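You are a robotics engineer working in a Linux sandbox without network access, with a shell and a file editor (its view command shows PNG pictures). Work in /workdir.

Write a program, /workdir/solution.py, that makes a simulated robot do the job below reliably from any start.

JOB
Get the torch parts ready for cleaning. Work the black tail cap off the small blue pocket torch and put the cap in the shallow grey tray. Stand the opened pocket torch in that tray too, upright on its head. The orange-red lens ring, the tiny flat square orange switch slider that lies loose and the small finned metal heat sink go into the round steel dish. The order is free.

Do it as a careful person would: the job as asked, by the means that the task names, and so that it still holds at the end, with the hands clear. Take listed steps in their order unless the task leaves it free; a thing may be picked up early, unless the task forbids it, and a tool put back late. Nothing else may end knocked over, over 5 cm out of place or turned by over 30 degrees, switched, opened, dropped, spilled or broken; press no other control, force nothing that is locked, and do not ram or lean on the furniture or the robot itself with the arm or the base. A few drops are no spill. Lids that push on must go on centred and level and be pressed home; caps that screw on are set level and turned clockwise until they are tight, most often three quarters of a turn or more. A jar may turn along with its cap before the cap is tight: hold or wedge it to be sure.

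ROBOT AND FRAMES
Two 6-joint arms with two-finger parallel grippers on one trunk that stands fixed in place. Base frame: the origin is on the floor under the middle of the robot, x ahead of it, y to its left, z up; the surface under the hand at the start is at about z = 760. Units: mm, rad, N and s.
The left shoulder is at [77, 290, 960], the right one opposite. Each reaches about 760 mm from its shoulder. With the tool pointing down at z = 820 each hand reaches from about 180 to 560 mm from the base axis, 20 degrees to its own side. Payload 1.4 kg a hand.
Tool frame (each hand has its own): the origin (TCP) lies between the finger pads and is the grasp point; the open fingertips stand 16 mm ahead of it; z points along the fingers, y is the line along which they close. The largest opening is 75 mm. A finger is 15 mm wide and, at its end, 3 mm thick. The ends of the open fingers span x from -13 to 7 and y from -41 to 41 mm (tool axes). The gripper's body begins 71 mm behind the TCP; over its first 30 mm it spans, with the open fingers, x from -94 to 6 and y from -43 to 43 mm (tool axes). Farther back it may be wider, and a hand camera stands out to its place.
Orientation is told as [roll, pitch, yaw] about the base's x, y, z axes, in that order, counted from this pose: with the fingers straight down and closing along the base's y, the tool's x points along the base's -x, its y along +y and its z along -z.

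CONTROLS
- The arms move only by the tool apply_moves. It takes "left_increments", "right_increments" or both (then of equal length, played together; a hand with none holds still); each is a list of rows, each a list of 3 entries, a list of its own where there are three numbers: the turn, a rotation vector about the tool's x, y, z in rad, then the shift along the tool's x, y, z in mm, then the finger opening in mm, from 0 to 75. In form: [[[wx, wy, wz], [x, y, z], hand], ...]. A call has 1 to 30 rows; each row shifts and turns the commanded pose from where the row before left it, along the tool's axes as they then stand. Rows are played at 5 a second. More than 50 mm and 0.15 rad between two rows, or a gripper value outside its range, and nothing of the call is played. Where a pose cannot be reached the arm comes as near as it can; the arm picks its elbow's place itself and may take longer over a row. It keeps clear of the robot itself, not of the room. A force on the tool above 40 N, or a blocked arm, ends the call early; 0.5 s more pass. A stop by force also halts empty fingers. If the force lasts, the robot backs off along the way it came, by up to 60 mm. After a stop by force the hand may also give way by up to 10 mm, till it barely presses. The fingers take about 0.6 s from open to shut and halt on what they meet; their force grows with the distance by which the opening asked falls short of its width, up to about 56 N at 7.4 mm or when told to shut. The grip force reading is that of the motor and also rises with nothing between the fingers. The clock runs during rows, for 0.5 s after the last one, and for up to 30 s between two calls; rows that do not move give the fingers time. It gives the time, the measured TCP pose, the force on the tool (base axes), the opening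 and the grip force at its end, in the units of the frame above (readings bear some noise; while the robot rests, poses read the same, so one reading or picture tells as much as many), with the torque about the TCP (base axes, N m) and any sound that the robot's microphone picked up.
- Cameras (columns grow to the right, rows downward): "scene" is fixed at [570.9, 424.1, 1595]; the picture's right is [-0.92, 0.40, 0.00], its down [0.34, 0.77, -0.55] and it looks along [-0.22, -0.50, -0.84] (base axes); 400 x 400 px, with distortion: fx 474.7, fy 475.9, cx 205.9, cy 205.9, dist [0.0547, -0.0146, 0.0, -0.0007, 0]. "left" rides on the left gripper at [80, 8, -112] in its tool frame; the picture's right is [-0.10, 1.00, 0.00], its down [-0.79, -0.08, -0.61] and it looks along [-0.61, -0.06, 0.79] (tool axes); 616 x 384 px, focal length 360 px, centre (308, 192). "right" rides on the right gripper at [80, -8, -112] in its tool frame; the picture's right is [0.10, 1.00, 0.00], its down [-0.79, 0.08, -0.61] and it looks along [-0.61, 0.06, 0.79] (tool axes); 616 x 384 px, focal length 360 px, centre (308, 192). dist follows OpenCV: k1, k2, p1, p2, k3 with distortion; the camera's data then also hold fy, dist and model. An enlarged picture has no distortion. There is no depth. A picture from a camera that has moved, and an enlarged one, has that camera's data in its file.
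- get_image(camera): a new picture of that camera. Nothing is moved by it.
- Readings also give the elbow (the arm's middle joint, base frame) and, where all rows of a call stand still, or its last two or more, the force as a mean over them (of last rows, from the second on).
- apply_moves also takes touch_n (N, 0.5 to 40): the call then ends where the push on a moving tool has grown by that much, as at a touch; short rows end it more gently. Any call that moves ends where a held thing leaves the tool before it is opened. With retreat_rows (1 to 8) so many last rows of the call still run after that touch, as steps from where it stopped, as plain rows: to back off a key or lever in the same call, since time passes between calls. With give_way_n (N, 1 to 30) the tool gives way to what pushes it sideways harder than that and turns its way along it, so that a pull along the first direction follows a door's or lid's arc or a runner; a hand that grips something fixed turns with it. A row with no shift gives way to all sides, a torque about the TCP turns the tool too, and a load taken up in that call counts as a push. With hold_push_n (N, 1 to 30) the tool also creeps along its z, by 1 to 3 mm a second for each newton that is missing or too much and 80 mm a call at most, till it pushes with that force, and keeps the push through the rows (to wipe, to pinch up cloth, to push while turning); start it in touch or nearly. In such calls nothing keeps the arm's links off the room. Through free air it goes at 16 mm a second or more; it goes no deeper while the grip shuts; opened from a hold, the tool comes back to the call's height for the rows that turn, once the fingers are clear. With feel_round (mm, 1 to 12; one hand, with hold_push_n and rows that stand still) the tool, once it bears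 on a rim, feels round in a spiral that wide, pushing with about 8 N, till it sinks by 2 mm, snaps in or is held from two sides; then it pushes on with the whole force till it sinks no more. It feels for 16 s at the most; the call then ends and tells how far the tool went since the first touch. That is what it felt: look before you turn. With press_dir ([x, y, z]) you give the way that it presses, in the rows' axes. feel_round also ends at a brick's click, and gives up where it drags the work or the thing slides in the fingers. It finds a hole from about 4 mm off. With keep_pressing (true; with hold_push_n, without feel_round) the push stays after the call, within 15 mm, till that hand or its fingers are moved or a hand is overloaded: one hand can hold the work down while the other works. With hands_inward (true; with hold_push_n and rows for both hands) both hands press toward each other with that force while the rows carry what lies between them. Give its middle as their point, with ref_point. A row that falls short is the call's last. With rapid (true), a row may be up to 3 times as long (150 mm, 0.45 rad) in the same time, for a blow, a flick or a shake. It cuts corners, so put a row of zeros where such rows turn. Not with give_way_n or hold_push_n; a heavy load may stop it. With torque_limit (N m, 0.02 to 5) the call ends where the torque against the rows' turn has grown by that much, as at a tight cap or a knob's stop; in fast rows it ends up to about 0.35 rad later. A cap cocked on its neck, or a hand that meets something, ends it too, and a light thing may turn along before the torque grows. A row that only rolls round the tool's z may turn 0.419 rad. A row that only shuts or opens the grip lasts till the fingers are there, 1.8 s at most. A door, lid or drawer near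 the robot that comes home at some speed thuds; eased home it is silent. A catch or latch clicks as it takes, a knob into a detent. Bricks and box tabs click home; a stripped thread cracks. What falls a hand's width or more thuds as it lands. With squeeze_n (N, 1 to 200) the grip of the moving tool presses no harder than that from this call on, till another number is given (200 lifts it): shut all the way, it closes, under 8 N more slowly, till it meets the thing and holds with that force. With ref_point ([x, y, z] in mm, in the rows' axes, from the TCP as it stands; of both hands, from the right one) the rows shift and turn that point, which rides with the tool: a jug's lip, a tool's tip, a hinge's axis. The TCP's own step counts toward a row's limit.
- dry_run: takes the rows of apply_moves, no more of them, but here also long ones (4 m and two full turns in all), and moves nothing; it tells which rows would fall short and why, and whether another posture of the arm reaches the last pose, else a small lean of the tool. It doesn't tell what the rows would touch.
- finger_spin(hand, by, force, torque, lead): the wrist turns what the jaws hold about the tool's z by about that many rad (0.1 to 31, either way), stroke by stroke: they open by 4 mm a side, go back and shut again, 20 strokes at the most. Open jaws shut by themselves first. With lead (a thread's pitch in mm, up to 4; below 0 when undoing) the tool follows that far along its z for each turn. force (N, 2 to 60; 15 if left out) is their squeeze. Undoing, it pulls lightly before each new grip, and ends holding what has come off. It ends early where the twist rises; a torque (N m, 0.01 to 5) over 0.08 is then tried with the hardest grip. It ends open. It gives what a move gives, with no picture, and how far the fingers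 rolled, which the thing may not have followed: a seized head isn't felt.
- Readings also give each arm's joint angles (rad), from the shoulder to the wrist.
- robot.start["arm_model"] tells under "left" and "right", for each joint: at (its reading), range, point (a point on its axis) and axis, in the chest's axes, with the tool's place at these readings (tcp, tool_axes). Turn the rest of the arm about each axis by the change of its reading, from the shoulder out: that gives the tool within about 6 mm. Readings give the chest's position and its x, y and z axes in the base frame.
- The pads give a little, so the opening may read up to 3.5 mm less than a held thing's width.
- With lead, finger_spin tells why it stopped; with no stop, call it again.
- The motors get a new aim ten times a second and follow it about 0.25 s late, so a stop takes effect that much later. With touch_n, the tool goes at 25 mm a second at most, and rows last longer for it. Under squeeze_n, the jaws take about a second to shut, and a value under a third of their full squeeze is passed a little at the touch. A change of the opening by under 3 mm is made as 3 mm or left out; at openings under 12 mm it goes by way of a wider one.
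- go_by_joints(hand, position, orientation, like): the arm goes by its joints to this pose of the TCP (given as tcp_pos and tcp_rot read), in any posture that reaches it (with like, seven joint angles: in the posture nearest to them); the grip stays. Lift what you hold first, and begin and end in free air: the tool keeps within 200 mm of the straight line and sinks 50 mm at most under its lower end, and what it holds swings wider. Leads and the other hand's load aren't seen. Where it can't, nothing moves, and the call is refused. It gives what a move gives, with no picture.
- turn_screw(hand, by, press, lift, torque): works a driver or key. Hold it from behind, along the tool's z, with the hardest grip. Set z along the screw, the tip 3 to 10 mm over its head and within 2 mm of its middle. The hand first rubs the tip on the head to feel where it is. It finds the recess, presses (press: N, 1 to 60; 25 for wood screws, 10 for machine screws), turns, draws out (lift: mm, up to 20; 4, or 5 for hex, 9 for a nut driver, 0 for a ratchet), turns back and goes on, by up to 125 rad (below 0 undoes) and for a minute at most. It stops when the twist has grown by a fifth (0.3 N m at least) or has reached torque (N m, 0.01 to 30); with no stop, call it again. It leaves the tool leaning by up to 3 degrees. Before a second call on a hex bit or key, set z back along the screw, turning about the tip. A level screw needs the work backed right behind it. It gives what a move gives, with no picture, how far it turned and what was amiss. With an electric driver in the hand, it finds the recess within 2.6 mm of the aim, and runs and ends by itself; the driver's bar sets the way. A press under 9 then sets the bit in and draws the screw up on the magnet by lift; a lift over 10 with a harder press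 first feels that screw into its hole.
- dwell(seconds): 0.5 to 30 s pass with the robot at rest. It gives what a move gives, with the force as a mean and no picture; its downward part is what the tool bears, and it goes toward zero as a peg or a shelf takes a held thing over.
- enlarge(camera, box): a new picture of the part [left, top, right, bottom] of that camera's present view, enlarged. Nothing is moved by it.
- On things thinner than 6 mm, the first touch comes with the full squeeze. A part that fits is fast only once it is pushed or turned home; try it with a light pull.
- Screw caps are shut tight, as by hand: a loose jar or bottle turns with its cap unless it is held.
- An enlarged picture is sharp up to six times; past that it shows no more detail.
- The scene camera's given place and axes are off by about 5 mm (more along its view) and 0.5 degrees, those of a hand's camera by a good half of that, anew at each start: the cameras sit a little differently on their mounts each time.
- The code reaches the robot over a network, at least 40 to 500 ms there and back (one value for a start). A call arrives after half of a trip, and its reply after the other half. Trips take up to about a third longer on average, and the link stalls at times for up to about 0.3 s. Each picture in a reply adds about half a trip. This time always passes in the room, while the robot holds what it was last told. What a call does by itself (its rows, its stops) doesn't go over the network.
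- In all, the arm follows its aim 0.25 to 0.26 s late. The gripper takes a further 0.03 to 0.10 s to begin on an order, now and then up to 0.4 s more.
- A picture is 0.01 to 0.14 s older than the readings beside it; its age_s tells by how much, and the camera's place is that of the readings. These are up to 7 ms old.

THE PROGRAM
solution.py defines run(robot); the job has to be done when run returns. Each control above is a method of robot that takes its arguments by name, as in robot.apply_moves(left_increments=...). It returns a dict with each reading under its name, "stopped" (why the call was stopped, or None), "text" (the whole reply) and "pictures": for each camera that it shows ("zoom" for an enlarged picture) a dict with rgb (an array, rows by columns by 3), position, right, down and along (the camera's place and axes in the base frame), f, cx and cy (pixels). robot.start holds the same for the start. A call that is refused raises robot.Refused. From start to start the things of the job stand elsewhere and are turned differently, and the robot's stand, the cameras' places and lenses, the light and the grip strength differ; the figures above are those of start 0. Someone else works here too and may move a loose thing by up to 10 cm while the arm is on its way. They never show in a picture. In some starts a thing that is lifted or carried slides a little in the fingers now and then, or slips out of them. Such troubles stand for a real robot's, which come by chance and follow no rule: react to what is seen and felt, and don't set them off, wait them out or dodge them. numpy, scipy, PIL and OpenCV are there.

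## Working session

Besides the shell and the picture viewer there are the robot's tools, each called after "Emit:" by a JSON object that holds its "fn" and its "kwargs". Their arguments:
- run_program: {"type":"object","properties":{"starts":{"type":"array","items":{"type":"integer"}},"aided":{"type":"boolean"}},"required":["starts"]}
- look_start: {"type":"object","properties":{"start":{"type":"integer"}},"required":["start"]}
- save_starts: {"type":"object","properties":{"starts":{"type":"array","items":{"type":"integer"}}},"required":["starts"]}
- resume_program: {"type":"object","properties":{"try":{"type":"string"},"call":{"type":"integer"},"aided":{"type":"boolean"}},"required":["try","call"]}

Start 0 reads:
clock: 0.0
left_tcp_pos: [306.1, 132.2, 992.8]
left_tcp_rot: [-0.007, 0.002, 0.002]
left_force: [0.2, 0.4, 0.1]
left_torque: [-0.01, 0.0, 0.03]
left_opening: 75.0
left_grasp_force: 0.0
left_joint angles: [0.52, 0.239, 0.0, 1.504, 1.395, 1.564, 0.522]
left_elbow: [132.1, 258.9, 1216.0]
right_tcp_pos: [307.9, -138.3, 996.0]
right_tcp_rot: [0.007, -0.021, 0.0]
right_force: [-0.8, -0.2, 0.8]
right_torque: [-0.02, -0.02, -0.01]
right_opening: 75.0
right_grasp_force: 0.0
right_joint angles: [0.508, 0.218, 0.0, 1.517, 1.386, 1.574, 0.508]
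right_elbow: [127.0, -263.0, 1217.9]
chest position: [-0.2, 0.0, 959.9]
chest axes: [[1.0, -0.0002, 0.0], [0.0002, 1.0, 0.0], [0.0, 0.0, 1.0]]
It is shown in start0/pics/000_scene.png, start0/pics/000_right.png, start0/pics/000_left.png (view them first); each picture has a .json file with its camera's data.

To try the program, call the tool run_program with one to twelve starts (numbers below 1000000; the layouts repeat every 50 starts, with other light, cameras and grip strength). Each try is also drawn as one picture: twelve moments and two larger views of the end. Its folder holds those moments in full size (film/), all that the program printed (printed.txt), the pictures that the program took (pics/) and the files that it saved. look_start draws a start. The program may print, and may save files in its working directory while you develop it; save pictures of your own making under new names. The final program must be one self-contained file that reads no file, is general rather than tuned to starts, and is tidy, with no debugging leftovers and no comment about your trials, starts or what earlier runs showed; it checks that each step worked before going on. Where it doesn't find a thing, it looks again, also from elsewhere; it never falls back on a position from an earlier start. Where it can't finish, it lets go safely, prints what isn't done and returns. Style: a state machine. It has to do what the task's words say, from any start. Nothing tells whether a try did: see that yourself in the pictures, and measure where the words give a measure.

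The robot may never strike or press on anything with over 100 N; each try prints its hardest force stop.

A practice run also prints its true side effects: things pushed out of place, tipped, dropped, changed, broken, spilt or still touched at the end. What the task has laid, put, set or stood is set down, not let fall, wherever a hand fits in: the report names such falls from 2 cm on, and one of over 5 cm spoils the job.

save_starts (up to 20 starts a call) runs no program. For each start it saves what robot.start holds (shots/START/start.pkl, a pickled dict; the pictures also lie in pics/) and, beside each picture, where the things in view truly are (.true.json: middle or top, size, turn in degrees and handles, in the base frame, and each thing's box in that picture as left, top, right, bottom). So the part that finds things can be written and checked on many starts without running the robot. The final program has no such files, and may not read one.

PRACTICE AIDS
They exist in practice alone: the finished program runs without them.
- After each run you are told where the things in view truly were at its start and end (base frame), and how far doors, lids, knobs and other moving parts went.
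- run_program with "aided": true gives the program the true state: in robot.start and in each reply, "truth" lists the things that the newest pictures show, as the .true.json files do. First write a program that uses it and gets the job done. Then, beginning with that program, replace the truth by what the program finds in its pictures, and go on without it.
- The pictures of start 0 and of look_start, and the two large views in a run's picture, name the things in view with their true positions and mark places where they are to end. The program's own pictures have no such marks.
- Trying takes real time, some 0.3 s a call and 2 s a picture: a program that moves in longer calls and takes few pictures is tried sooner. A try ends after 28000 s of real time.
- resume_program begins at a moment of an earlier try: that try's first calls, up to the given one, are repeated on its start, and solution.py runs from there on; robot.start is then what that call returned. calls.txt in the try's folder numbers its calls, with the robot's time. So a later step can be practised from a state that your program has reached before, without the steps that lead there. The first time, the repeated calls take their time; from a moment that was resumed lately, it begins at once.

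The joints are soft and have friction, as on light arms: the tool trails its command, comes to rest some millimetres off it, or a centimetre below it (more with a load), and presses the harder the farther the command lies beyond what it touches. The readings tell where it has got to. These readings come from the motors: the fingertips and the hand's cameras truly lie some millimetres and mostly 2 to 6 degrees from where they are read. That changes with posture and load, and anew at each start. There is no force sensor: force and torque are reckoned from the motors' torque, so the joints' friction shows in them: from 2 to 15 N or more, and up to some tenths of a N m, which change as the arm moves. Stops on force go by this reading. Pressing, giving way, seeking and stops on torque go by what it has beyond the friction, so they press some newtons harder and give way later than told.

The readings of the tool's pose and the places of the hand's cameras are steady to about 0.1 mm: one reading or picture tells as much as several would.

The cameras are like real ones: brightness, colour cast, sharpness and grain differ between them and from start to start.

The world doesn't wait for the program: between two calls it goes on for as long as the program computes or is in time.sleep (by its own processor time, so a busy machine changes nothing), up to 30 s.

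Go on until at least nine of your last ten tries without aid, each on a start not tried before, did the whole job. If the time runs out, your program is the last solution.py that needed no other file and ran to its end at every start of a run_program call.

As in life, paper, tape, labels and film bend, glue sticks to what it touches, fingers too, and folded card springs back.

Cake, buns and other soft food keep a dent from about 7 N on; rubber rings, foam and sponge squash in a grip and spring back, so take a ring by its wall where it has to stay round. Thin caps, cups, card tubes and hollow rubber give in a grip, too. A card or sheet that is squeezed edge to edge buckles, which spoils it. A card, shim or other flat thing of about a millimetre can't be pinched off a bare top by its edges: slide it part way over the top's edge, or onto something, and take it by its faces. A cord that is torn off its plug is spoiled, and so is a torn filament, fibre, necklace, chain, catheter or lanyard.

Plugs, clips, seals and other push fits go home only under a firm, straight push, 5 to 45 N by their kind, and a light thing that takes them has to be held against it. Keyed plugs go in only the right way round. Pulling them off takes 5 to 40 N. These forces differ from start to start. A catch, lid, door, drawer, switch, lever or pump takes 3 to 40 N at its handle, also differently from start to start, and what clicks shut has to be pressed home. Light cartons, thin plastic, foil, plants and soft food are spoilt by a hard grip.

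```bash
cd /workdir; ls -laR . | head -50; cat start0/pics/*.json; nproc; python3 -V; python3 -c "import numpy, scipy, cv2, PIL; print(numpy.__version__, scipy.__version__, cv2.__version__, PIL.__version__)"; pip list 2>/dev/null
```

```text
.:
total 16
drwxr-xr-x  4 agent agent 4096 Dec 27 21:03 .
drwxr-xr-x 22 root  root  4096 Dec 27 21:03 ..
drwxr-xr-x  2 agent agent 4096 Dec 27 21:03 pics
drwxr-xr-x  3 agent agent 4096 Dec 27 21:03 start0

./pics:
total 8
drwxr-xr-x 2 agent agent 4096 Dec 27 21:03 .
drwxr-xr-x 4 agent agent 4096 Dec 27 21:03 ..

./start0:
total 12
drwxr-xr-x 3 agent agent 4096 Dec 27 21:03 .
drwxr-xr-x 4 agent agent 4096 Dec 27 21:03 ..
drwxr-xr-x 2 agent agent 4096 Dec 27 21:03 pics

./start0/pics:
total 928
drwxr-xr-x 2 agent agent   4096 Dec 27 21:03 .
drwxr-xr-x 3 agent agent   4096 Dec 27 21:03 ..
-rw-r--r-- 1 agent agent    198 Jan  1  1970 000_left.json
-rw-r--r-- 1 agent agent 294356 Jan  1  1970 000_left.png
-rw-r--r-- 1 agent agent    195 Jan  1  1970 000_right.json
-rw-r--r-- 1 agent agent 366377 Jan  1  1970 000_right.png
-rw-r--r-- 1 agent agent    271 Jan  1  1970 000_scene.json
-rw-r--r-- 1 agent agent 263639 Jan  1  1970 000_scene.png
{"position": [225.5, 140.7, 1104.7], "right": [0.0947, 0.9955, -0.0084], "down": [0.7882, -0.0698, 0.6115], "along": [0.6081, -0.0646, -0.7912], "f": 359.8, "cx": 308.0, "cy": 192.0, "age_s": 0.021}{"position": [225.7, -146.9, 1106.6], "right": [-0.0995, 0.9951, 0.0039], "down": [0.774, 0.075, 0.6288], "along": [0.6254, 0.0656, -0.7776], "f": 359.8, "cx": 308.0, "cy": 192.0, "age_s": 0.037}{"position": [570.9, 424.1, 1595.0], "right": [-0.9155, 0.4024, 0.0], "down": [0.3363, 0.7651, -0.5491], "along": [-0.221, -0.5027, -0.8357], "f": 474.7, "cx": 205.9, "cy": 205.9, "fy": 475.9, "dist": [0.0547, -0.0146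, 0.0, -0.0007, 0], "model": "radial", "age_s": 0.107}2
Python 3.13.15
2.3.5 1.16.1 4.12.0 12.3.0
```

View /workdir/start0/pics/000_scene.png

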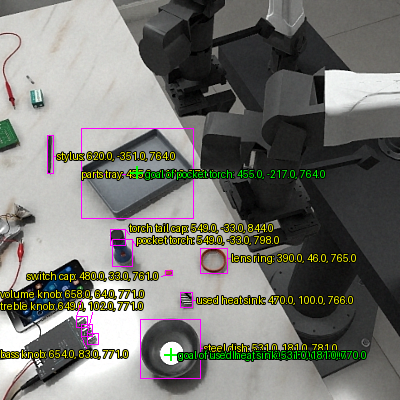

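View /workdir/start0/pics/000_right.png

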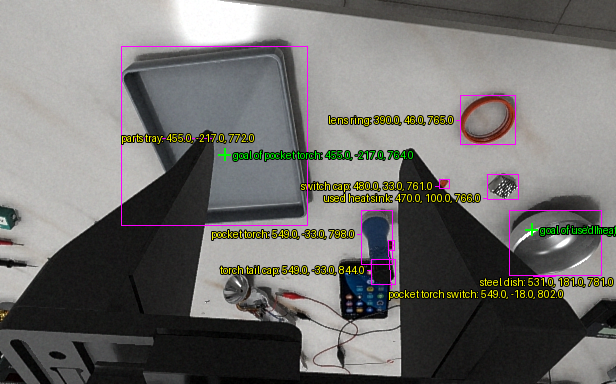

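View /workdir/start0/pics/000_left.png

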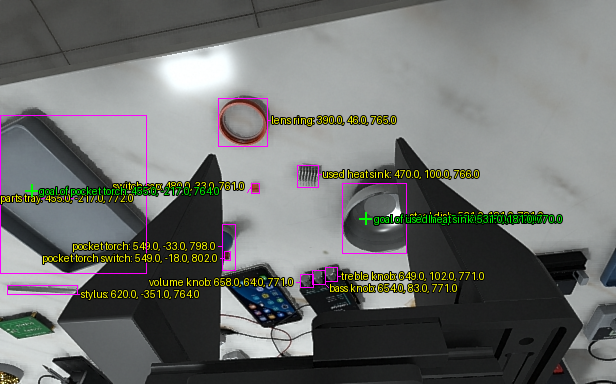

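Emit:
{"fn": "save_starts", "kwargs": {"starts": [0,1,2,3,4,5,6,7,8,9,10,11,12,13,14,15,16,17,18,19]}}

```text
shots/0: start.pkl, pics/000_scene.true.json, pics/000_right.true.json, pics/000_left.true.json
shots/1: start.pkl, pics/000_scene.true.json, pics/000_right.true.json, pics/000_left.true.json
shots/2: start.pkl, pics/000_scene.true.json, pics/000_right.true.json, pics/000_left.true.json
shots/3: start.pkl, pics/000_scene.true.json, pics/000_right.true.json, pics/000_left.true.json
shots/4: start.pkl, pics/000_scene.true.json, pics/000_right.true.json, pics/000_left.true.json
shots/5: start.pkl, pics/000_scene.true.json, pics/000_right.true.json, pics/000_left.true.json
shots/6: start.pkl, pics/000_scene.true.json, pics/000_right.true.json, pics/000_left.true.json
shots/7: start.pkl, pics/000_scene.true.json, pics/000_right.true.json, pics/000_left.true.json
shots/8: start.pkl, pics/000_scene.true.json, pics/000_right.true.json, pics/000_left.true.json
shots/9: start.pkl, pics/000_scene.true.json, pics/000_right.true.json, pics/000_left.true.json
shots/10: start.pkl, pics/000_scene.true.json, pics/000_right.true.json, pics/000_left.true.json
shots/11: start.pkl, pics/000_scene.true.json, pics/000_right.true.json, pics/000_left.true.json
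shots/12: start.pkl, pics/000_scene.true.json, pics/000_right.true.json, pics/000_left.true.json
shots/13: start.pkl, pics/000_scene.true.json, pics/000_right.true.json, pics/000_left.true.json
shots/14: start.pkl, pics/000_scene.true.json, pics/000_right.true.json, pics/000_left.true.json
shots/15: start.pkl, pics/000_scene.true.json, pics/000_right.true.json, pics/000_left.true.json
shots/16: start.pkl, pics/000_scene.true.json, pics/000_right.true.json, pics/000_left.true.json
shots/17: start.pkl, pics/000_scene.true.json, pics/000_right.true.json, pics/000_left.true.json
shots/18: start.pkl, pics/000_scene.true.json, pics/000_right.true.json, pics/000_left.true.json
shots/19: start.pkl, pics/000_scene.true.json, pics/000_right.true.json, pics/000_left.true.json
```

```bash
cd /workdir; ls shots/0 shots/0/pics; cat shots/0/pics/000_scene.true.json; echo; python3 -c "
import pickle
d=pickle.load(open('shots/0/start.pkl','rb'))
for k,v in d.items():
    if k=='pictures':
        for c,p in v.items(): print(c,{a:(b if a!='rgb' else b.shape) for a,b in p.items()})
    else: print(k,':',v)
"
```

```text
shots/0:
pics
start.pkl

shots/0/pics:
000_left.json
000_left.png
000_left.true.json
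000_right.json
000_right.png
000_right.true.json
000_scene.json
000_scene.png
000_scene.true.json
{"time_s": 0.0, "things": [{"name": "pocket torch", "centre": [549.0, -33.0, 798.0], "size": [35.0, 35.0, 76.0], "yaw": 179.0, "tilt": 0, "foot_top_z": [760.0, 836.0], "box": [112, 239, 132, 266]}, {"name": "parts tray", "top": [455.0, -217.0, 764.0], "size": [194.0, 144.0], "yaw": -167.0}, {"name": "lens ring", "centre": [390.0, 46.0, 765.0], "size": [51.0, 49.0, 11.0], "yaw": 26.0, "tilt": 0, "foot_top_z": [760.0, 771.0], "box": [200, 248, 227, 273]}, {"name": "steel dish", "centre": [531.0, 181.0, 781.0], "size": [100.0, 98.0, 41.0], "yaw": 92.0, "tilt": 0, "foot_top_z": [760.0, 801.0], "box": [140, 319, 200, 378]}, {"name": "switch cap", "centre": [480.0, 33.0, 761.0], "size": [14.0, 9.0, 3.0], "yaw": 169.0, "tilt": 0, "foot_top_z": [760.0, 763.0], "box": [165, 270, 172, 275]}, {"name": "used heat sink", "centre": [470.0, 100.0, 766.0], "size": [22.0, 20.0, 13.0], "yaw": 70.0, "tilt": 0, "foot_top_z": [760.0, 773.0], "box": [180, 292, 192, 307]}, {"name": "parts tray", "centre": [455.0, -217.0, 772.0], "size": [200.0, 150.0, 25.0], "yaw": -167.0, "tilt": 0, "foot_top_z": [760.0, 785.0], "box": [81, 128, 193, 218]}, {"name": "torch tail cap", "centre": [549.0, -33.0, 844.0], "size": [25.0, 25.0, 16.0], "yaw": 179.0, "tilt": 0, "foot_top_z": [836.0, 852.0], "box": [110, 229, 125, 245]}, {"name": "pocket torch switch", "centre": [549.0, -18.0, 802.0], "handles": [[549.0, -16.0, 802.0]], "moves": "slides", "axis": [0.0, 0.0, 1.0], "now": -0.0, "shut_open": [0.0, 6.0]}, {"name": "treble knob", "centre": [649.0, 102.0, 771.0], "handles": [[648.0, 102.0, 771.0]], "moves": "turns", "axis": [0.98, 0.22, 0.0], "pivot": [656.0, 103.0, 771.0], "now": 50.0, "shut_open": [-135.0, 135.0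], "box": [87, 333, 98, 344]}, {"name": "bass knob", "centre": [654.0, 83.0, 771.0], "handles": [[652.0, 83.0, 771.0]], "moves": "turns", "axis": [0.98, 0.22, 0.0], "pivot": [660.0, 85.0, 771.0], "now": -0.0, "shut_open": [-135.0, 135.0], "box": [81, 324, 92, 336]}, {"name": "volume knob", "centre": [658.0, 64.0, 771.0], "handles": [[657.0, 64.0, 771.0]], "moves": "turns", "axis": [0.98, 0.22, 0.0], "pivot": [664.0, 66.0, 771.0], "now": 70.0, "shut_open": [0.0, 270.0], "box": [76, 316, 87, 327]}, {"name": "stylus", "centre": [620.0, -351.0, 764.0], "size": [111.0, 8.0, 7.0], "yaw": 75.0, "tilt": 0, "foot_top_z": [760.0, 767.0], "box": [47, 135, 53, 173]}]}
stopped : None
text : clock: 0.0
left_tcp_pos: [306.1, 132.2, 992.8]
left_tcp_rot: [-0.007, 0.002, 0.002]
left_force: [0.2, 0.4, 0.1]
left_torque: [-0.01, 0.0, 0.03]
left_opening: 75.0
left_grasp_force: 0.0
left_joint angles: [0.52, 0.239, 0.0, 1.504, 1.395, 1.564, 0.522]
left_elbow: [132.1, 258.9, 1216.0]
right_tcp_pos: [307.9, -138.3, 996.0]
right_tcp_rot: [0.007, -0.021, 0.0]
right_force: [-0.8, -0.2, 0.8]
right_torque: [-0.02, -0.02, -0.01]
right_opening: 75.0
right_grasp_force: 0.0
right_joint angles: [0.508, 0.218, 0.0, 1.517, 1.386, 1.574, 0.508]
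right_elbow: [127.0, -263.0, 1217.9]
chest position: [-0.2, 0.0, 959.9]
chest axes: [[1.0, -0.0002, 0.0], [0.0002, 1.0, 0.0], [0.0, 0.0, 1.0]]
clock : 0.0
left_tcp_pos : [306.1, 132.2, 992.8]
left_tcp_rot : [-0.007, 0.002, 0.002]
left_force : [0.2, 0.4, 0.1]
left_torque : [-0.01, 0.0, 0.03]
left_opening : 75.0
left_grasp_force : 0.0
left_joint angles : [0.52, 0.239, 0.0, 1.504, 1.395, 1.564, 0.522]
left_elbow : [132.1, 258.9, 1216.0]
right_tcp_pos : [307.9, -138.3, 996.0]
right_tcp_rot : [0.007, -0.021, 0.0]
right_force : [-0.8, -0.2, 0.8]
right_torque : [-0.02, -0.02, -0.01]
right_opening : 75.0
right_grasp_force : 0.0
right_joint angles : [0.508, 0.218, 0.0, 1.517, 1.386, 1.574, 0.508]
right_elbow : [127.0, -263.0, 1217.9]
chest position : [-0.2, 0.0, 959.9]
chest axes : [[1.0, -0.0002, 0.0], [0.0002, 1.0, 0.0], [0.0, 0.0, 1.0]]
scene {'position': array([ 570.9,  424.1, 1595. ]), 'right': array([-0.9155,  0.4024,  0.    ]), 'down': array([ 0.3363,  0.7651, -0.5491]), 'along': array([-0.221 , -0.5027, -0.8357]), 'f': 474.7, 'cx': 205.9, 'cy': 205.9, 'fy': 475.9, 'dist': array([ 0.0547, -0.0146,  0.    , -0.0007,  0.    ]), 'model': 'radial', 'age_s': 0.107, 'rgb': (400, 400, 3)}
right {'position': array([ 225.7, -146.9, 1106.6]), 'right': array([-0.0995,  0.9951,  0.0039]), 'down': array([0.774 , 0.075 , 0.6288]), 'along': array([ 0.6254,  0.0656, -0.7776]), 'f': 359.8, 'cx': 308.0, 'cy': 192.0, 'age_s': 0.037, 'rgb': (384, 616, 3)}
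left {'position': array([ 225.5,  140.7, 1104.7]), 'right': array([ 0.0947,  0.9955, -0.0084]), 'down': array([ 0.7882, -0.0698,  0.6115]), 'along': array([ 0.6081, -0.0646, -0.7912]), 'f': 359.8, 'cx': 308.0, 'cy': 192.0, 'age_s': 0.021, 'rgb': (384, 616, 3)}
arm_model : {'left': {'at': [0.52046, 0.23981, 0.0, 1.50447, 1.39504, 1.56416, 0.5222], 'range': [[-2.58309, 3.01942], [-1.53589, 2.05949], [0.0, 0.0], [0.03491, 3.05433], [-1.53589, 1.53589], [0.03491, 3.10669], [-2.05949, 2.05949]], 'point': [[60.0, 300.0, -40.9], [77.3, 290.0, 0.0], [77.3, 290.0, 0.0], [131.7, 258.8, 256.4], [350.1, 133.7, 273.3], [384.5, 114.0, 199.3], [350.2, 133.4, 164.0]], 'axis': [[0.0, 0.0, -1.0], [0.4973, 0.8676, 0.0], [0.0, 0.0, 0.0], [0.4973, 0.8676, 0.0], [0.4973, 0.8676, 0.0], [0.8676, -0.4973, 0.0023], [0.0014, 0.0069, 1.0]], 'slides': [False, False, False, False, False, False, False], 'tcp': [306.0, 132.4, 33.0], 'tool_axes': [[-1.0, -0.0018, 0.0014], [-0.0018, 1.0, -0.0069], [-0.0014, -0.0069, -1.0]]}, 'right': {'at': [0.50789, 0.21747, 0.0, 1.51652, 1.38597, 1.57446, 0.50702], 'range': [[-2.58309, 3.01942], [-1.53589, 2.05949], [0.0, 0.0], [0.03491, 3.05433], [-1.53589, 1.53589], [0.03491, 3.10669], [-2.05949, 2.05949]], 'point': [[60.0, -300.0, -40.9], [77.5, -290.3, 0.0], [77.5, -290.3, 0.0], [127.2, -262.5, 257.8], [347.0, -140.2, 277.2], [382.9, -120.3, 204.0], [349.1, -139.2, 167.9]], 'axis': [[0.0, 0.0, 1.0], [-0.4864, 0.8737, 0.0], [0.0, 0.0, 0.0], [-0.4864, 0.8737, 0.0], [-0.4864, 0.8737, 0.0], [-0.8735, -0.4863, -0.0216], [0.0207, 0.0073, -0.9998]], 'slides': [False, False, False, False, False, False, False], 'tcp': [307.8, -138.3, 36.0], 'tool_axes': [[-0.9998, -0.0008, -0.0207], [-0.0009, 1.0, 0.0072], [0.0207, 0.0073, -0.9998]]}}
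```

Emit:
{"fn": "save_starts", "kwargs": {"starts": [20,21,22,23,24,25,26,27,28,29]}}

```text
shots/20: start.pkl, pics/000_scene.true.json, pics/000_right.true.json, pics/000_left.true.json
shots/21: start.pkl, pics/000_scene.true.json, pics/000_right.true.json, pics/000_left.true.json
shots/22: start.pkl, pics/000_scene.true.json, pics/000_right.true.json, pics/000_left.true.json
shots/23: start.pkl, pics/000_scene.true.json, pics/000_right.true.json, pics/000_left.true.json
shots/24: start.pkl, pics/000_scene.true.json, pics/000_right.true.json, pics/000_left.true.json
shots/25: start.pkl, pics/000_scene.true.json, pics/000_right.true.json, pics/000_left.true.json
shots/26: start.pkl, pics/000_scene.true.json, pics/000_right.true.json, pics/000_left.true.json
shots/27: start.pkl, pics/000_scene.true.json, pics/000_right.true.json, pics/000_left.true.json
shots/28: start.pkl, pics/000_scene.true.json, pics/000_right.true.json, pics/000_left.true.json
shots/29: start.pkl, pics/000_scene.true.json, pics/000_right.true.json, pics/000_left.true.json
```

```bash
cd /workdir; mkdir -p dev; cat > dev/tab.py <<'E'
import json,glob,os,sys
for s in sorted(int(x) for x in os.listdir('shots')):
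    T={}
    for c in ['scene','left','right']:
        for t in json.load(open(f'shots/{s}/pics/000_{c}.true.json'))['things']:
            if 'centre' in t: T[t['name']]=t
    print('--',s, [k for k in T if k not in ['pocket torch','torch tail cap','parts tray','steel dish','lens ring','switch cap','used heat sink','pocket torch switch']])
    for n in ['pocket torch','torch tail cap','pocket torch switch','parts tray','steel dish','lens ring','switch cap','used heat sink']:
        t=T.get(n)
        if t: print('   ',n,t['centre'],t.get('size'),t.get('yaw'),t.get('tilt'),t.get('foot_top_z'))
        else: print('   ',n,'MISSING')
E
python3 dev/tab.py
```

```text
-- 0 ['treble knob', 'bass knob', 'volume knob', 'stylus']
    pocket torch [549.0, -33.0, 798.0] [35.0, 35.0, 76.0] 179.0 0 [760.0, 836.0]
    torch tail cap [549.0, -33.0, 844.0] [25.0, 25.0, 16.0] 179.0 0 [836.0, 852.0]
    pocket torch switch [549.0, -18.0, 802.0] None None None None
    parts tray [455.0, -217.0, 772.0] [200.0, 150.0, 25.0] -167.0 0 [760.0, 785.0]
    steel dish [531.0, 181.0, 781.0] [100.0, 98.0, 41.0] 92.0 0 [760.0, 801.0]
    lens ring [390.0, 46.0, 765.0] [51.0, 49.0, 11.0] 26.0 0 [760.0, 771.0]
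    switch cap [480.0, 33.0, 761.0] [14.0, 9.0, 3.0] 169.0 0 [760.0, 763.0]
    used heat sink [470.0, 100.0, 766.0] [22.0, 20.0, 13.0] 70.0 0 [760.0, 773.0]
-- 1 []
    pocket torch [635.0, -140.0, 798.0] [35.0, 35.0, 76.0] -91.0 0 [760.0, 836.0]
    torch tail cap [635.0, -140.0, 844.0] [25.0, 25.0, 16.0] -91.0 0 [836.0, 852.0]
    pocket torch switch [620.0, -140.0, 802.0] None None None None
    parts tray [590.0, -349.0, 772.0] [200.0, 150.0, 25.0] -101.0 0 [760.0, 785.0]
    steel dish [610.0, -4.0, 781.0] [100.0, 98.0, 41.0] 125.0 0 [760.0, 801.0]
    lens ring [478.0, -7.0, 765.0] [51.0, 49.0, 11.0] 43.0 0 [760.0, 771.0]
    switch cap [417.0, 55.0, 761.0] [14.0, 9.0, 3.0] -24.0 0 [760.0, 763.0]
    used heat sink [600.0, 125.0, 766.0] [22.0, 20.0, 13.0] 173.0 0 [760.0, 773.0]
-- 2 []
    pocket torch [450.0, -34.0, 798.0] [35.0, 35.0, 76.0] 69.0 0 [760.0, 836.0]
    torch tail cap [450.0, -34.0, 844.0] [25.0, 25.0, 16.0] 69.0 0 [836.0, 852.0]
    pocket torch switch MISSING
    parts tray [600.0, -181.0, 772.0] [200.0, 150.0, 25.0] -1.0 0 [760.0, 785.0]
    steel dish [586.0, 115.0, 781.0] [100.0, 98.0, 41.0] 77.0 0 [760.0, 801.0]
    lens ring [489.0, 58.0, 765.0] [51.0, 49.0, 11.0] 93.0 0 [760.0, 771.0]
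    switch cap [395.0, 120.0, 761.0] [14.0, 9.0, 3.0] -30.0 0 [760.0, 763.0]
    used heat sink [532.0, 348.0, 766.0] [22.0, 20.0, 13.0] -25.0 0 [760.0, 773.0]
-- 3 []
    pocket torch [573.0, -16.0, 798.0] [35.0, 35.0, 76.0] -39.0 0 [760.0, 836.0]
    torch tail cap [573.0, -16.0, 844.0] [25.0, 25.0, 16.0] -39.0 0 [836.0, 852.0]
    pocket torch switch [563.0, -28.0, 802.0] None None None None
    parts tray [471.0, -279.0, 772.0] [200.0, 150.0, 25.0] 6.0 0 [760.0, 785.0]
    steel dish [564.0, 214.0, 781.0] [100.0, 98.0, 41.0] 59.0 0 [760.0, 801.0]
    lens ring [393.0, 28.0, 765.0] [51.0, 49.0, 11.0] -116.0 0 [760.0, 771.0]
    switch cap [340.0, 83.0, 761.0] [14.0, 9.0, 3.0] 104.0 0 [760.0, 763.0]
    used heat sink [390.0, 224.0, 766.0] [22.0, 20.0, 13.0] -146.0 0 [760.0, 773.0]
-- 4 ['stylus', 'treble knob']
    pocket torch [602.0, -87.0, 798.0] [35.0, 35.0, 76.0] -169.0 0 [760.0, 836.0]
    torch tail cap [602.0, -87.0, 844.0] [25.0, 25.0, 16.0] -169.0 0 [836.0, 852.0]
    pocket torch switch MISSING
    parts tray [482.0, -319.0, 772.0] [200.0, 150.0, 25.0] 134.0 0 [760.0, 785.0]
    steel dish [578.0, 91.0, 781.0] [100.0, 98.0, 41.0] 168.0 0 [760.0, 801.0]
    lens ring [413.0, -91.0, 765.0] [51.0, 49.0, 11.0] -163.0 0 [760.0, 771.0]
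    switch cap [550.0, 223.0, 761.0] [14.0, 9.0, 3.0] 8.0 0 [760.0, 763.0]
    used heat sink [481.0, 102.0, 766.0] [22.0, 20.0, 13.0] 63.0 0 [760.0, 773.0]
-- 5 []
    pocket torch [443.0, -40.0, 798.0] [35.0, 35.0, 76.0] 24.0 0 [760.0, 836.0]
    torch tail cap [443.0, -40.0, 844.0] [25.0, 25.0, 16.0] 24.0 0 [836.0, 852.0]
    pocket torch switch [449.0, -54.0, 802.0] None None None None
    parts tray [446.0, -205.0, 772.0] [200.0, 150.0, 25.0] -18.0 0 [760.0, 785.0]
    steel dish [568.0, 108.0, 781.0] [100.0, 98.0, 41.0] -122.0 0 [760.0, 801.0]
    lens ring [422.0, 33.0, 765.0] [51.0, 49.0, 11.0] -129.0 0 [760.0, 771.0]
    switch cap [487.0, 301.0, 761.0] [14.0, 9.0, 3.0] -80.0 0 [760.0, 763.0]
    used heat sink [621.0, 265.0, 766.0] [22.0, 20.0, 13.0] -123.0 0 [760.0, 773.0]
-- 6 ['block battery', 'glass fuse', 'treble knob', 'bass knob', 'volume knob', 'stylus']
    pocket torch [471.0, -23.0, 798.0] [35.0, 35.0, 76.0] -81.0 0 [760.0, 836.0]
    torch tail cap [471.0, -23.0, 844.0] [25.0, 25.0, 16.0] -81.0 0 [836.0, 852.0]
    pocket torch switch [456.0, -26.0, 802.0] None None None None
    parts tray [469.0, -278.0, 772.0] [200.0, 150.0, 25.0] -20.0 0 [760.0, 785.0]
    steel dish [540.0, 228.0, 781.0] [100.0, 98.0, 41.0] -78.0 0 [760.0, 801.0]
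    lens ring [412.0, 86.0, 765.0] [51.0, 49.0, 11.0] 87.0 0 [760.0, 771.0]
    switch cap [321.0, 304.0, 761.0] [14.0, 9.0, 3.0] -72.0 0 [760.0, 763.0]
    used heat sink [502.0, 360.0, 766.0] [22.0, 20.0, 13.0] 138.0 0 [760.0, 773.0]
-- 7 ['treble knob', 'bass knob', 'volume knob', 'stylus']
    pocket torch [566.0, -26.0, 798.0] [35.0, 35.0, 76.0] -179.0 0 [760.0, 836.0]
    torch tail cap [566.0, -26.0, 844.0] [25.0, 25.0, 16.0] -179.0 0 [836.0, 852.0]
    pocket torch switch [566.0, -11.0, 802.0] None None None None
    parts tray [454.0, -239.0, 772.0] [200.0, 150.0, 25.0] 143.0 0 [760.0, 785.0]
    steel dish [508.0, 257.0, 781.0] [100.0, 98.0, 41.0] 124.0 0 [760.0, 801.0]
    lens ring [364.0, -46.0, 765.0] [51.0, 49.0, 11.0] 177.0 0 [760.0, 771.0]
    switch cap [344.0, 57.0, 761.0] [14.0, 9.0, 3.0] -6.0 0 [760.0, 763.0]
    used heat sink [383.0, 355.0, 766.0] [22.0, 20.0, 13.0] -149.0 0 [760.0, 773.0]
-- 8 []
    pocket torch [587.0, -97.0, 798.0] [35.0, 35.0, 76.0] 45.0 0 [760.0, 836.0]
    torch tail cap [587.0, -97.0, 844.0] [25.0, 25.0, 16.0] 45.0 0 [836.0, 852.0]
    pocket torch switch [598.0, -108.0, 802.0] None None None None
    parts tray [459.0, -190.0, 772.0] [200.0, 150.0, 25.0] 83.0 0 [760.0, 785.0]
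    steel dish [607.0, 206.0, 781.0] [100.0, 98.0, 41.0] 180.0 0 [760.0, 801.0]
    lens ring [473.0, 76.0, 765.0] [51.0, 49.0, 11.0] 103.0 0 [760.0, 771.0]
    switch cap [411.0, 119.0, 761.0] [14.0, 9.0, 3.0] 68.0 0 [760.0, 763.0]
    used heat sink [420.0, 266.0, 766.0] [22.0, 20.0, 13.0] -170.0 0 [760.0, 773.0]
-- 9 []
    pocket torch [509.0, -145.0, 798.0] [35.0, 35.0, 76.0] 174.0 0 [760.0, 836.0]
    torch tail cap [509.0, -145.0, 844.0] [25.0, 25.0, 16.0] 174.0 0 [836.0, 852.0]
    pocket torch switch [511.0, -130.0, 802.0] None None None None
    parts tray [507.0, -323.0, 772.0] [200.0, 150.0, 25.0] -20.0 0 [760.0, 785.0]
    steel dish [566.0, 37.0, 781.0] [100.0, 98.0, 41.0] -16.0 0 [760.0, 801.0]
    lens ring [387.0, -111.0, 765.0] [51.0, 49.0, 11.0] 176.0 0 [760.0, 771.0]
    switch cap [553.0, 135.0, 761.0] [14.0, 9.0, 3.0] 54.0 0 [760.0, 763.0]
    used heat sink [424.0, 275.0, 766.0] [22.0, 20.0, 13.0] 95.0 0 [760.0, 773.0]
-- 10 ['block battery']
    pocket torch [602.0, -39.0, 798.0] [35.0, 35.0, 76.0] -151.0 0 [760.0, 836.0]
    torch tail cap [602.0, -39.0, 844.0] [25.0, 25.0, 16.0] -151.0 0 [836.0, 852.0]
    pocket torch switch MISSING
    parts tray [451.0, -179.0, 772.0] [200.0, 150.0, 25.0] -69.0 0 [760.0, 785.0]
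    steel dish [556.0, 113.0, 781.0] [100.0, 98.0, 41.0] 63.0 0 [760.0, 801.0]
    lens ring [406.0, -8.0, 765.0] [51.0, 49.0, 11.0] -11.0 0 [760.0, 771.0]
    switch cap [489.0, 244.0, 761.0] [14.0, 9.0, 3.0] -90.0 0 [760.0, 763.0]
    used heat sink [411.0, 286.0, 766.0] [22.0, 20.0, 13.0] -39.0 0 [760.0, 773.0]
-- 11 []
    pocket torch [564.0, -82.0, 798.0] [35.0, 35.0, 76.0] 92.0 0 [760.0, 836.0]
    torch tail cap [564.0, -82.0, 844.0] [25.0, 25.0, 16.0] 92.0 0 [836.0, 852.0]
    pocket torch switch MISSING
    parts tray [530.0, -244.0, 772.0] [200.0, 150.0, 25.0] 108.0 0 [760.0, 785.0]
    steel dish [655.0, 157.0, 781.0] [100.0, 98.0, 41.0] -52.0 0 [760.0, 801.0]
    lens ring [468.0, 157.0, 765.0] [51.0, 49.0, 11.0] 79.0 0 [760.0, 771.0]
    switch cap [512.0, 185.0, 761.0] [14.0, 9.0, 3.0] 71.0 0 [760.0, 763.0]
    used heat sink [517.0, 304.0, 766.0] [22.0, 20.0, 13.0] 176.0 0 [760.0, 773.0]
-- 12 []
    pocket torch [467.0, -78.0, 798.0] [35.0, 35.0, 76.0] 162.0 0 [760.0, 836.0]
    torch tail cap [467.0, -78.0, 844.0] [25.0, 25.0, 16.0] 162.0 0 [836.0, 852.0]
    pocket torch switch [472.0, -64.0, 802.0] None None None None
    parts tray [444.0, -226.0, 772.0] [200.0, 150.0, 25.0] 7.0 0 [760.0, 785.0]
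    steel dish [515.0, 201.0, 781.0] [100.0, 98.0, 41.0] 29.0 0 [760.0, 801.0]
    lens ring [469.0, 40.0, 765.0] [51.0, 49.0, 11.0] -38.0 0 [760.0, 771.0]
    switch cap [420.0, 99.0, 761.0] [14.0, 9.0, 3.0] -25.0 0 [760.0, 763.0]
    used heat sink [611.0, 226.0, 766.0] [22.0, 20.0, 13.0] 158.0 0 [760.0, 773.0]
-- 13 ['stylus', 'torch reflector']
    pocket torch [394.0, -151.0, 798.0] [35.0, 35.0, 76.0] 174.0 0 [760.0, 836.0]
    torch tail cap [394.0, -151.0, 844.0] [25.0, 25.0, 16.0] 174.0 0 [836.0, 852.0]
    pocket torch switch [396.0, -136.0, 802.0] None None None None
    parts tray [454.0, -400.0, 772.0] [200.0, 150.0, 25.0] -13.0 0 [760.0, 785.0]
    steel dish [474.0, 21.0, 781.0] [100.0, 98.0, 41.0] 156.0 0 [760.0, 801.0]
    lens ring [358.0, -4.0, 765.0] [51.0, 49.0, 11.0] -33.0 0 [760.0, 771.0]
    switch cap [350.0, 202.0, 761.0] [14.0, 9.0, 3.0] -15.0 0 [760.0, 763.0]
    used heat sink [467.0, 155.0, 766.0] [22.0, 20.0, 13.0] 149.0 0 [760.0, 773.0]
-- 14 []
    pocket torch [444.0, -108.0, 798.0] [35.0, 35.0, 76.0] -100.0 0 [760.0, 836.0]
    torch tail cap [444.0, -108.0, 844.0] [25.0, 25.0, 16.0] -100.0 0 [836.0, 852.0]
    pocket torch switch [429.0, -105.0, 802.0] None None None None
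    parts tray [545.0, -241.0, 772.0] [200.0, 150.0, 25.0] -165.0 0 [760.0, 785.0]
    steel dish [603.0, 70.0, 781.0] [100.0, 98.0, 41.0] 138.0 0 [760.0, 801.0]
    lens ring [515.0, -93.0, 765.0] [51.0, 49.0, 11.0] -56.0 0 [760.0, 771.0]
    switch cap [542.0, 220.0, 761.0] [14.0, 9.0, 3.0] 176.0 0 [760.0, 763.0]
    used heat sink [431.0, 207.0, 766.0] [22.0, 20.0, 13.0] -17.0 0 [760.0, 773.0]
-- 15 []
    pocket torch [616.0, -211.0, 798.0] [35.0, 35.0, 76.0] 151.0 0 [760.0, 836.0]
    torch tail cap [616.0, -211.0, 844.0] [25.0, 25.0, 16.0] 151.0 0 [836.0, 852.0]
    pocket torch switch [623.0, -198.0, 802.0] None None None None
    parts tray [468.0, -264.0, 772.0] [200.0, 150.0, 25.0] -5.0 0 [760.0, 785.0]
    steel dish [613.0, 122.0, 781.0] [100.0, 98.0, 41.0] -179.0 0 [760.0, 801.0]
    lens ring [386.0, -39.0, 765.0] [51.0, 49.0, 11.0] -36.0 0 [760.0, 771.0]
    switch cap [453.0, 54.0, 761.0] [14.0, 9.0, 3.0] -120.0 0 [760.0, 763.0]
    used heat sink [561.0, 268.0, 766.0] [22.0, 20.0, 13.0] 7.0 0 [760.0, 773.0]
-- 16 ['treble knob']
    pocket torch [523.0, -14.0, 798.0] [35.0, 35.0, 76.0] 164.0 0 [760.0, 836.0]
    torch tail cap [523.0, -14.0, 844.0] [25.0, 25.0, 16.0] 164.0 0 [836.0, 852.0]
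    pocket torch switch [527.0, 0.0, 802.0] None None None None
    parts tray [478.0, -221.0, 772.0] [200.0, 150.0, 25.0] -15.0 0 [760.0, 785.0]
    steel dish [601.0, 132.0, 781.0] [100.0, 98.0, 41.0] -96.0 0 [760.0, 801.0]
    lens ring [439.0, 23.0, 765.0] [51.0, 49.0, 11.0] -26.0 0 [760.0, 771.0]
    switch cap [371.0, 235.0, 761.0] [14.0, 9.0, 3.0] -138.0 0 [760.0, 763.0]
    used heat sink [420.0, 166.0, 766.0] [22.0, 20.0, 13.0] 33.0 0 [760.0, 773.0]
-- 17 []
    pocket torch [474.0, -90.0, 798.0] [35.0, 35.0, 76.0] 106.0 0 [760.0, 836.0]
    torch tail cap [474.0, -90.0, 844.0] [25.0, 25.0, 16.0] 106.0 0 [836.0, 852.0]
    pocket torch switch MISSING
    parts tray [503.0, -250.0, 772.0] [200.0, 150.0, 25.0] -176.0 0 [760.0, 785.0]
    steel dish [608.0, 173.0, 781.0] [100.0, 98.0, 41.0] 41.0 0 [760.0, 801.0]
    lens ring [535.0, 9.0, 765.0] [51.0, 49.0, 11.0] 93.0 0 [760.0, 771.0]
    switch cap [551.0, 70.0, 761.0] [14.0, 9.0, 3.0] 135.0 0 [760.0, 763.0]
    used heat sink [606.0, 314.0, 766.0] [22.0, 20.0, 13.0] 86.0 0 [760.0, 773.0]
-- 18 ['treble knob', 'stylus', 'bass knob']
    pocket torch [571.0, -127.0, 798.0] [35.0, 35.0, 76.0] -87.0 0 [760.0, 836.0]
    torch tail cap [571.0, -127.0, 844.0] [25.0, 25.0, 16.0] -87.0 0 [836.0, 852.0]
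    pocket torch switch [556.0, -128.0, 802.0] None None None None
    parts tray [394.0, -312.0, 772.0] [200.0, 150.0, 25.0] 65.0 0 [760.0, 785.0]
    steel dish [546.0, 167.0, 781.0] [100.0, 98.0, 41.0] 65.0 0 [760.0, 801.0]
    lens ring [402.0, 88.0, 765.0] [51.0, 49.0, 11.0] 0.0 0 [760.0, 771.0]
    switch cap [418.0, -16.0, 761.0] [14.0, 9.0, 3.0] -19.0 0 [760.0, 763.0]
    used heat sink [480.0, 294.0, 766.0] [22.0, 20.0, 13.0] 130.0 0 [760.0, 773.0]
-- 19 []
    pocket torch [572.0, -144.0, 798.0] [35.0, 35.0, 76.0] -20.0 0 [760.0, 836.0]
    torch tail cap [572.0, -144.0, 844.0] [25.0, 25.0, 16.0] -20.0 0 [836.0, 852.0]
    pocket torch switch [567.0, -158.0, 802.0] None None None None
    parts tray [528.0, -351.0, 772.0] [200.0, 150.0, 25.0] 141.0 0 [760.0, 785.0]
    steel dish [636.0, 12.0, 781.0] [100.0, 98.0, 41.0] 30.0 0 [760.0, 801.0]
    lens ring [475.0, -144.0, 765.0] [51.0, 49.0, 11.0] -95.0 0 [760.0, 771.0]
    switch cap [578.0, 179.0, 761.0] [14.0, 9.0, 3.0] -35.0 0 [760.0, 763.0]
    used heat sink [653.0, 171.0, 766.0] [22.0, 20.0, 13.0] 136.0 0 [760.0, 773.0]
-- 20 []
    pocket torch [615.0, -43.0, 798.0] [35.0, 35.0, 76.0] 155.0 0 [760.0, 836.0]
    torch tail cap [615.0, -43.0, 844.0] [25.0, 25.0, 16.0] 155.0 0 [836.0, 852.0]
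    pocket torch switch [621.0, -29.0, 802.0] None None None None
    parts tray [546.0, -179.0, 772.0] [200.0, 150.0, 25.0] 175.0 0 [760.0, 785.0]
    steel dish [592.0, 94.0, 781.0] [100.0, 98.0, 41.0] 102.0 0 [760.0, 801.0]
    lens ring [404.0, -19.0, 765.0] [51.0, 49.0, 11.0] -95.0 0 [760.0, 771.0]
    switch cap [386.0, 136.0, 761.0] [14.0, 9.0, 3.0] 166.0 0 [760.0, 763.0]
    used heat sink [376.0, 291.0, 766.0] [22.0, 20.0, 13.0] -80.0 0 [760.0, 773.0]
-- 21 []
    pocket torch [438.0, -107.0, 798.0] [35.0, 35.0, 76.0] 75.0 0 [760.0, 836.0]
    torch tail cap [438.0, -107.0, 844.0] [25.0, 25.0, 16.0] 75.0 0 [836.0, 852.0]
    pocket torch switch MISSING
    parts tray [521.0, -314.0, 772.0] [200.0, 150.0, 25.0] 102.0 0 [760.0, 785.0]
    steel dish [572.0, 237.0, 781.0] [100.0, 98.0, 41.0] 96.0 0 [760.0, 801.0]
    lens ring [466.0, -24.0, 765.0] [51.0, 49.0, 11.0] -164.0 0 [760.0, 771.0]
    switch cap [409.0, 97.0, 761.0] [14.0, 9.0, 3.0] 120.0 0 [760.0, 763.0]
    used heat sink [412.0, 324.0, 766.0] [22.0, 20.0, 13.0] -94.0 0 [760.0, 773.0]
-- 22 []
    pocket torch [530.0, 67.0, 798.0] [35.0, 35.0, 76.0] -43.0 0 [760.0, 836.0]
    torch tail cap [530.0, 67.0, 844.0] [25.0, 25.0, 16.0] -43.0 0 [836.0, 852.0]
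    pocket torch switch [520.0, 56.0, 802.0] None None None None
    parts tray [515.0, -285.0, 772.0] [200.0, 150.0, 25.0] -92.0 0 [760.0, 785.0]
    steel dish [631.0, 55.0, 781.0] [100.0, 98.0, 41.0] -112.0 0 [760.0, 801.0]
    lens ring [481.0, -38.0, 765.0] [51.0, 49.0, 11.0] -111.0 0 [760.0, 771.0]
    switch cap [532.0, 252.0, 761.0] [14.0, 9.0, 3.0] 162.0 0 [760.0, 763.0]
    used heat sink [424.0, 189.0, 766.0] [22.0, 20.0, 13.0] -6.0 0 [760.0, 773.0]
-- 23 []
    pocket torch [561.0, -52.0, 798.0] [35.0, 35.0, 76.0] -82.0 0 [760.0, 836.0]
    torch tail cap [561.0, -52.0, 844.0] [25.0, 25.0, 16.0] -82.0 0 [836.0, 852.0]
    pocket torch switch [546.0, -54.0, 802.0] None None None None
    parts tray [435.0, -293.0, 772.0] [200.0, 150.0, 25.0] 79.0 0 [760.0, 785.0]
    steel dish [568.0, 95.0, 781.0] [100.0, 98.0, 41.0] -16.0 0 [760.0, 801.0]
    lens ring [416.0, -33.0, 765.0] [51.0, 49.0, 11.0] -79.0 0 [760.0, 771.0]
    switch cap [391.0, 153.0, 761.0] [14.0, 9.0, 3.0] -39.0 0 [760.0, 763.0]
    used heat sink [470.0, 233.0, 766.0] [22.0, 20.0, 13.0] 168.0 0 [760.0, 773.0]
-- 24 []
    pocket torch [425.0, -109.0, 798.0] [35.0, 35.0, 76.0] -17.0 0 [760.0, 836.0]
    torch tail cap [425.0, -109.0, 844.0] [25.0, 25.0, 16.0] -17.0 0 [836.0, 852.0]
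    pocket torch switch [421.0, -124.0, 802.0] None None None None
    parts tray [470.0, -322.0, 772.0] [200.0, 150.0, 25.0] 48.0 0 [760.0, 785.0]
    steel dish [585.0, -18.0, 781.0] [100.0, 98.0, 41.0] -45.0 0 [760.0, 801.0]
    lens ring [412.0, 6.0, 765.0] [51.0, 49.0, 11.0] -179.0 0 [760.0, 771.0]
    switch cap [589.0, 162.0, 761.0] [14.0, 9.0, 3.0] 65.0 0 [760.0, 763.0]
    used heat sink [505.0, 240.0, 766.0] [22.0, 20.0, 13.0] -95.0 0 [760.0, 773.0]
-- 25 ['stylus', 'torch reflector', 'treble knob', 'bass knob']
    pocket torch [547.0, -176.0, 798.0] [35.0, 35.0, 76.0] -161.0 0 [760.0, 836.0]
    torch tail cap [547.0, -176.0, 844.0] [25.0, 25.0, 16.0] -161.0 0 [836.0, 852.0]
    pocket torch switch [542.0, -162.0, 802.0] None None None None
    parts tray [397.0, -265.0, 772.0] [200.0, 150.0, 25.0] -99.0 0 [760.0, 785.0]
    steel dish [412.0, 53.0, 781.0] [100.0, 98.0, 41.0] 157.0 0 [760.0, 801.0]
    lens ring [418.0, -62.0, 765.0] [51.0, 49.0, 11.0] 127.0 0 [760.0, 771.0]
    switch cap [420.0, 207.0, 761.0] [14.0, 9.0, 3.0] -104.0 0 [760.0, 763.0]
    used heat sink [512.0, 333.0, 766.0] [22.0, 20.0, 13.0] -97.0 0 [760.0, 773.0]
-- 26 []
    pocket torch [456.0, -50.0, 798.0] [35.0, 35.0, 76.0] -85.0 0 [760.0, 836.0]
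    torch tail cap [456.0, -50.0, 844.0] [25.0, 25.0, 16.0] -85.0 0 [836.0, 852.0]
    pocket torch switch [441.0, -51.0, 802.0] None None None None
    parts tray [542.0, -222.0, 772.0] [200.0, 150.0, 25.0] -104.0 0 [760.0, 785.0]
    steel dish [575.0, 68.0, 781.0] [100.0, 98.0, 41.0] 8.0 0 [760.0, 801.0]
    lens ring [447.0, 21.0, 765.0] [51.0, 49.0, 11.0] 75.0 0 [760.0, 771.0]
    switch cap [396.0, 294.0, 761.0] [14.0, 9.0, 3.0] 140.0 0 [760.0, 763.0]
    used heat sink [479.0, 166.0, 766.0] [22.0, 20.0, 13.0] 178.0 0 [760.0, 773.0]
-- 27 []
    pocket torch [597.0, -47.0, 798.0] [35.0, 35.0, 76.0] 143.0 0 [760.0, 836.0]
    torch tail cap [597.0, -47.0, 844.0] [25.0, 25.0, 16.0] 143.0 0 [836.0, 852.0]
    pocket torch switch MISSING
    parts tray [460.0, -212.0, 772.0] [200.0, 150.0, 25.0] -54.0 0 [760.0, 785.0]
    steel dish [616.0, 207.0, 781.0] [100.0, 98.0, 41.0] 85.0 0 [760.0, 801.0]
    lens ring [479.0, -24.0, 765.0] [51.0, 49.0, 11.0] -142.0 0 [760.0, 771.0]
    switch cap [509.0, 193.0, 761.0] [14.0, 9.0, 3.0] -101.0 0 [760.0, 763.0]
    used heat sink [507.0, 230.0, 766.0] [22.0, 20.0, 13.0] 84.0 0 [760.0, 773.0]
-- 28 ['treble knob', 'bass knob', 'volume knob']
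    pocket torch [350.0, -132.0, 798.0] [35.0, 35.0, 76.0] 131.0 0 [760.0, 836.0]
    torch tail cap [350.0, -132.0, 844.0] [25.0, 25.0, 16.0] 131.0 0 [836.0, 852.0]
    pocket torch switch [361.0, -122.0, 802.0] None None None None
    parts tray [449.0, -312.0, 772.0] [200.0, 150.0, 25.0] -129.0 0 [760.0, 785.0]
    steel dish [519.0, 26.0, 781.0] [100.0, 98.0, 41.0] -108.0 0 [760.0, 801.0]
    lens ring [409.0, -12.0, 765.0] [51.0, 49.0, 11.0] -16.0 0 [760.0, 771.0]
    switch cap [390.0, 139.0, 761.0] [14.0, 9.0, 3.0] -45.0 0 [760.0, 763.0]
    used heat sink [497.0, 210.0, 766.0] [22.0, 20.0, 13.0] 164.0 0 [760.0, 773.0]
-- 29 []
    pocket torch [564.0, -58.0, 798.0] [35.0, 35.0, 76.0] -88.0 0 [760.0, 836.0]
    torch tail cap [564.0, -58.0, 844.0] [25.0, 25.0, 16.0] -88.0 0 [836.0, 852.0]
    pocket torch switch [549.0, -59.0, 802.0] None None None None
    parts tray [488.0, -260.0, 772.0] [200.0, 150.0, 25.0] 145.0 0 [760.0, 785.0]
    steel dish [622.0, 77.0, 781.0] [100.0, 98.0, 41.0] 56.0 0 [760.0, 801.0]
    lens ring [448.0, -96.0, 765.0] [51.0, 49.0, 11.0] 5.0 0 [760.0, 771.0]
    switch cap [383.0, 190.0, 761.0] [14.0, 9.0, 3.0] 38.0 0 [760.0, 763.0]
    used heat sink [629.0, 227.0, 766.0] [22.0, 20.0, 13.0] 99.0 0 [760.0, 773.0]
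```

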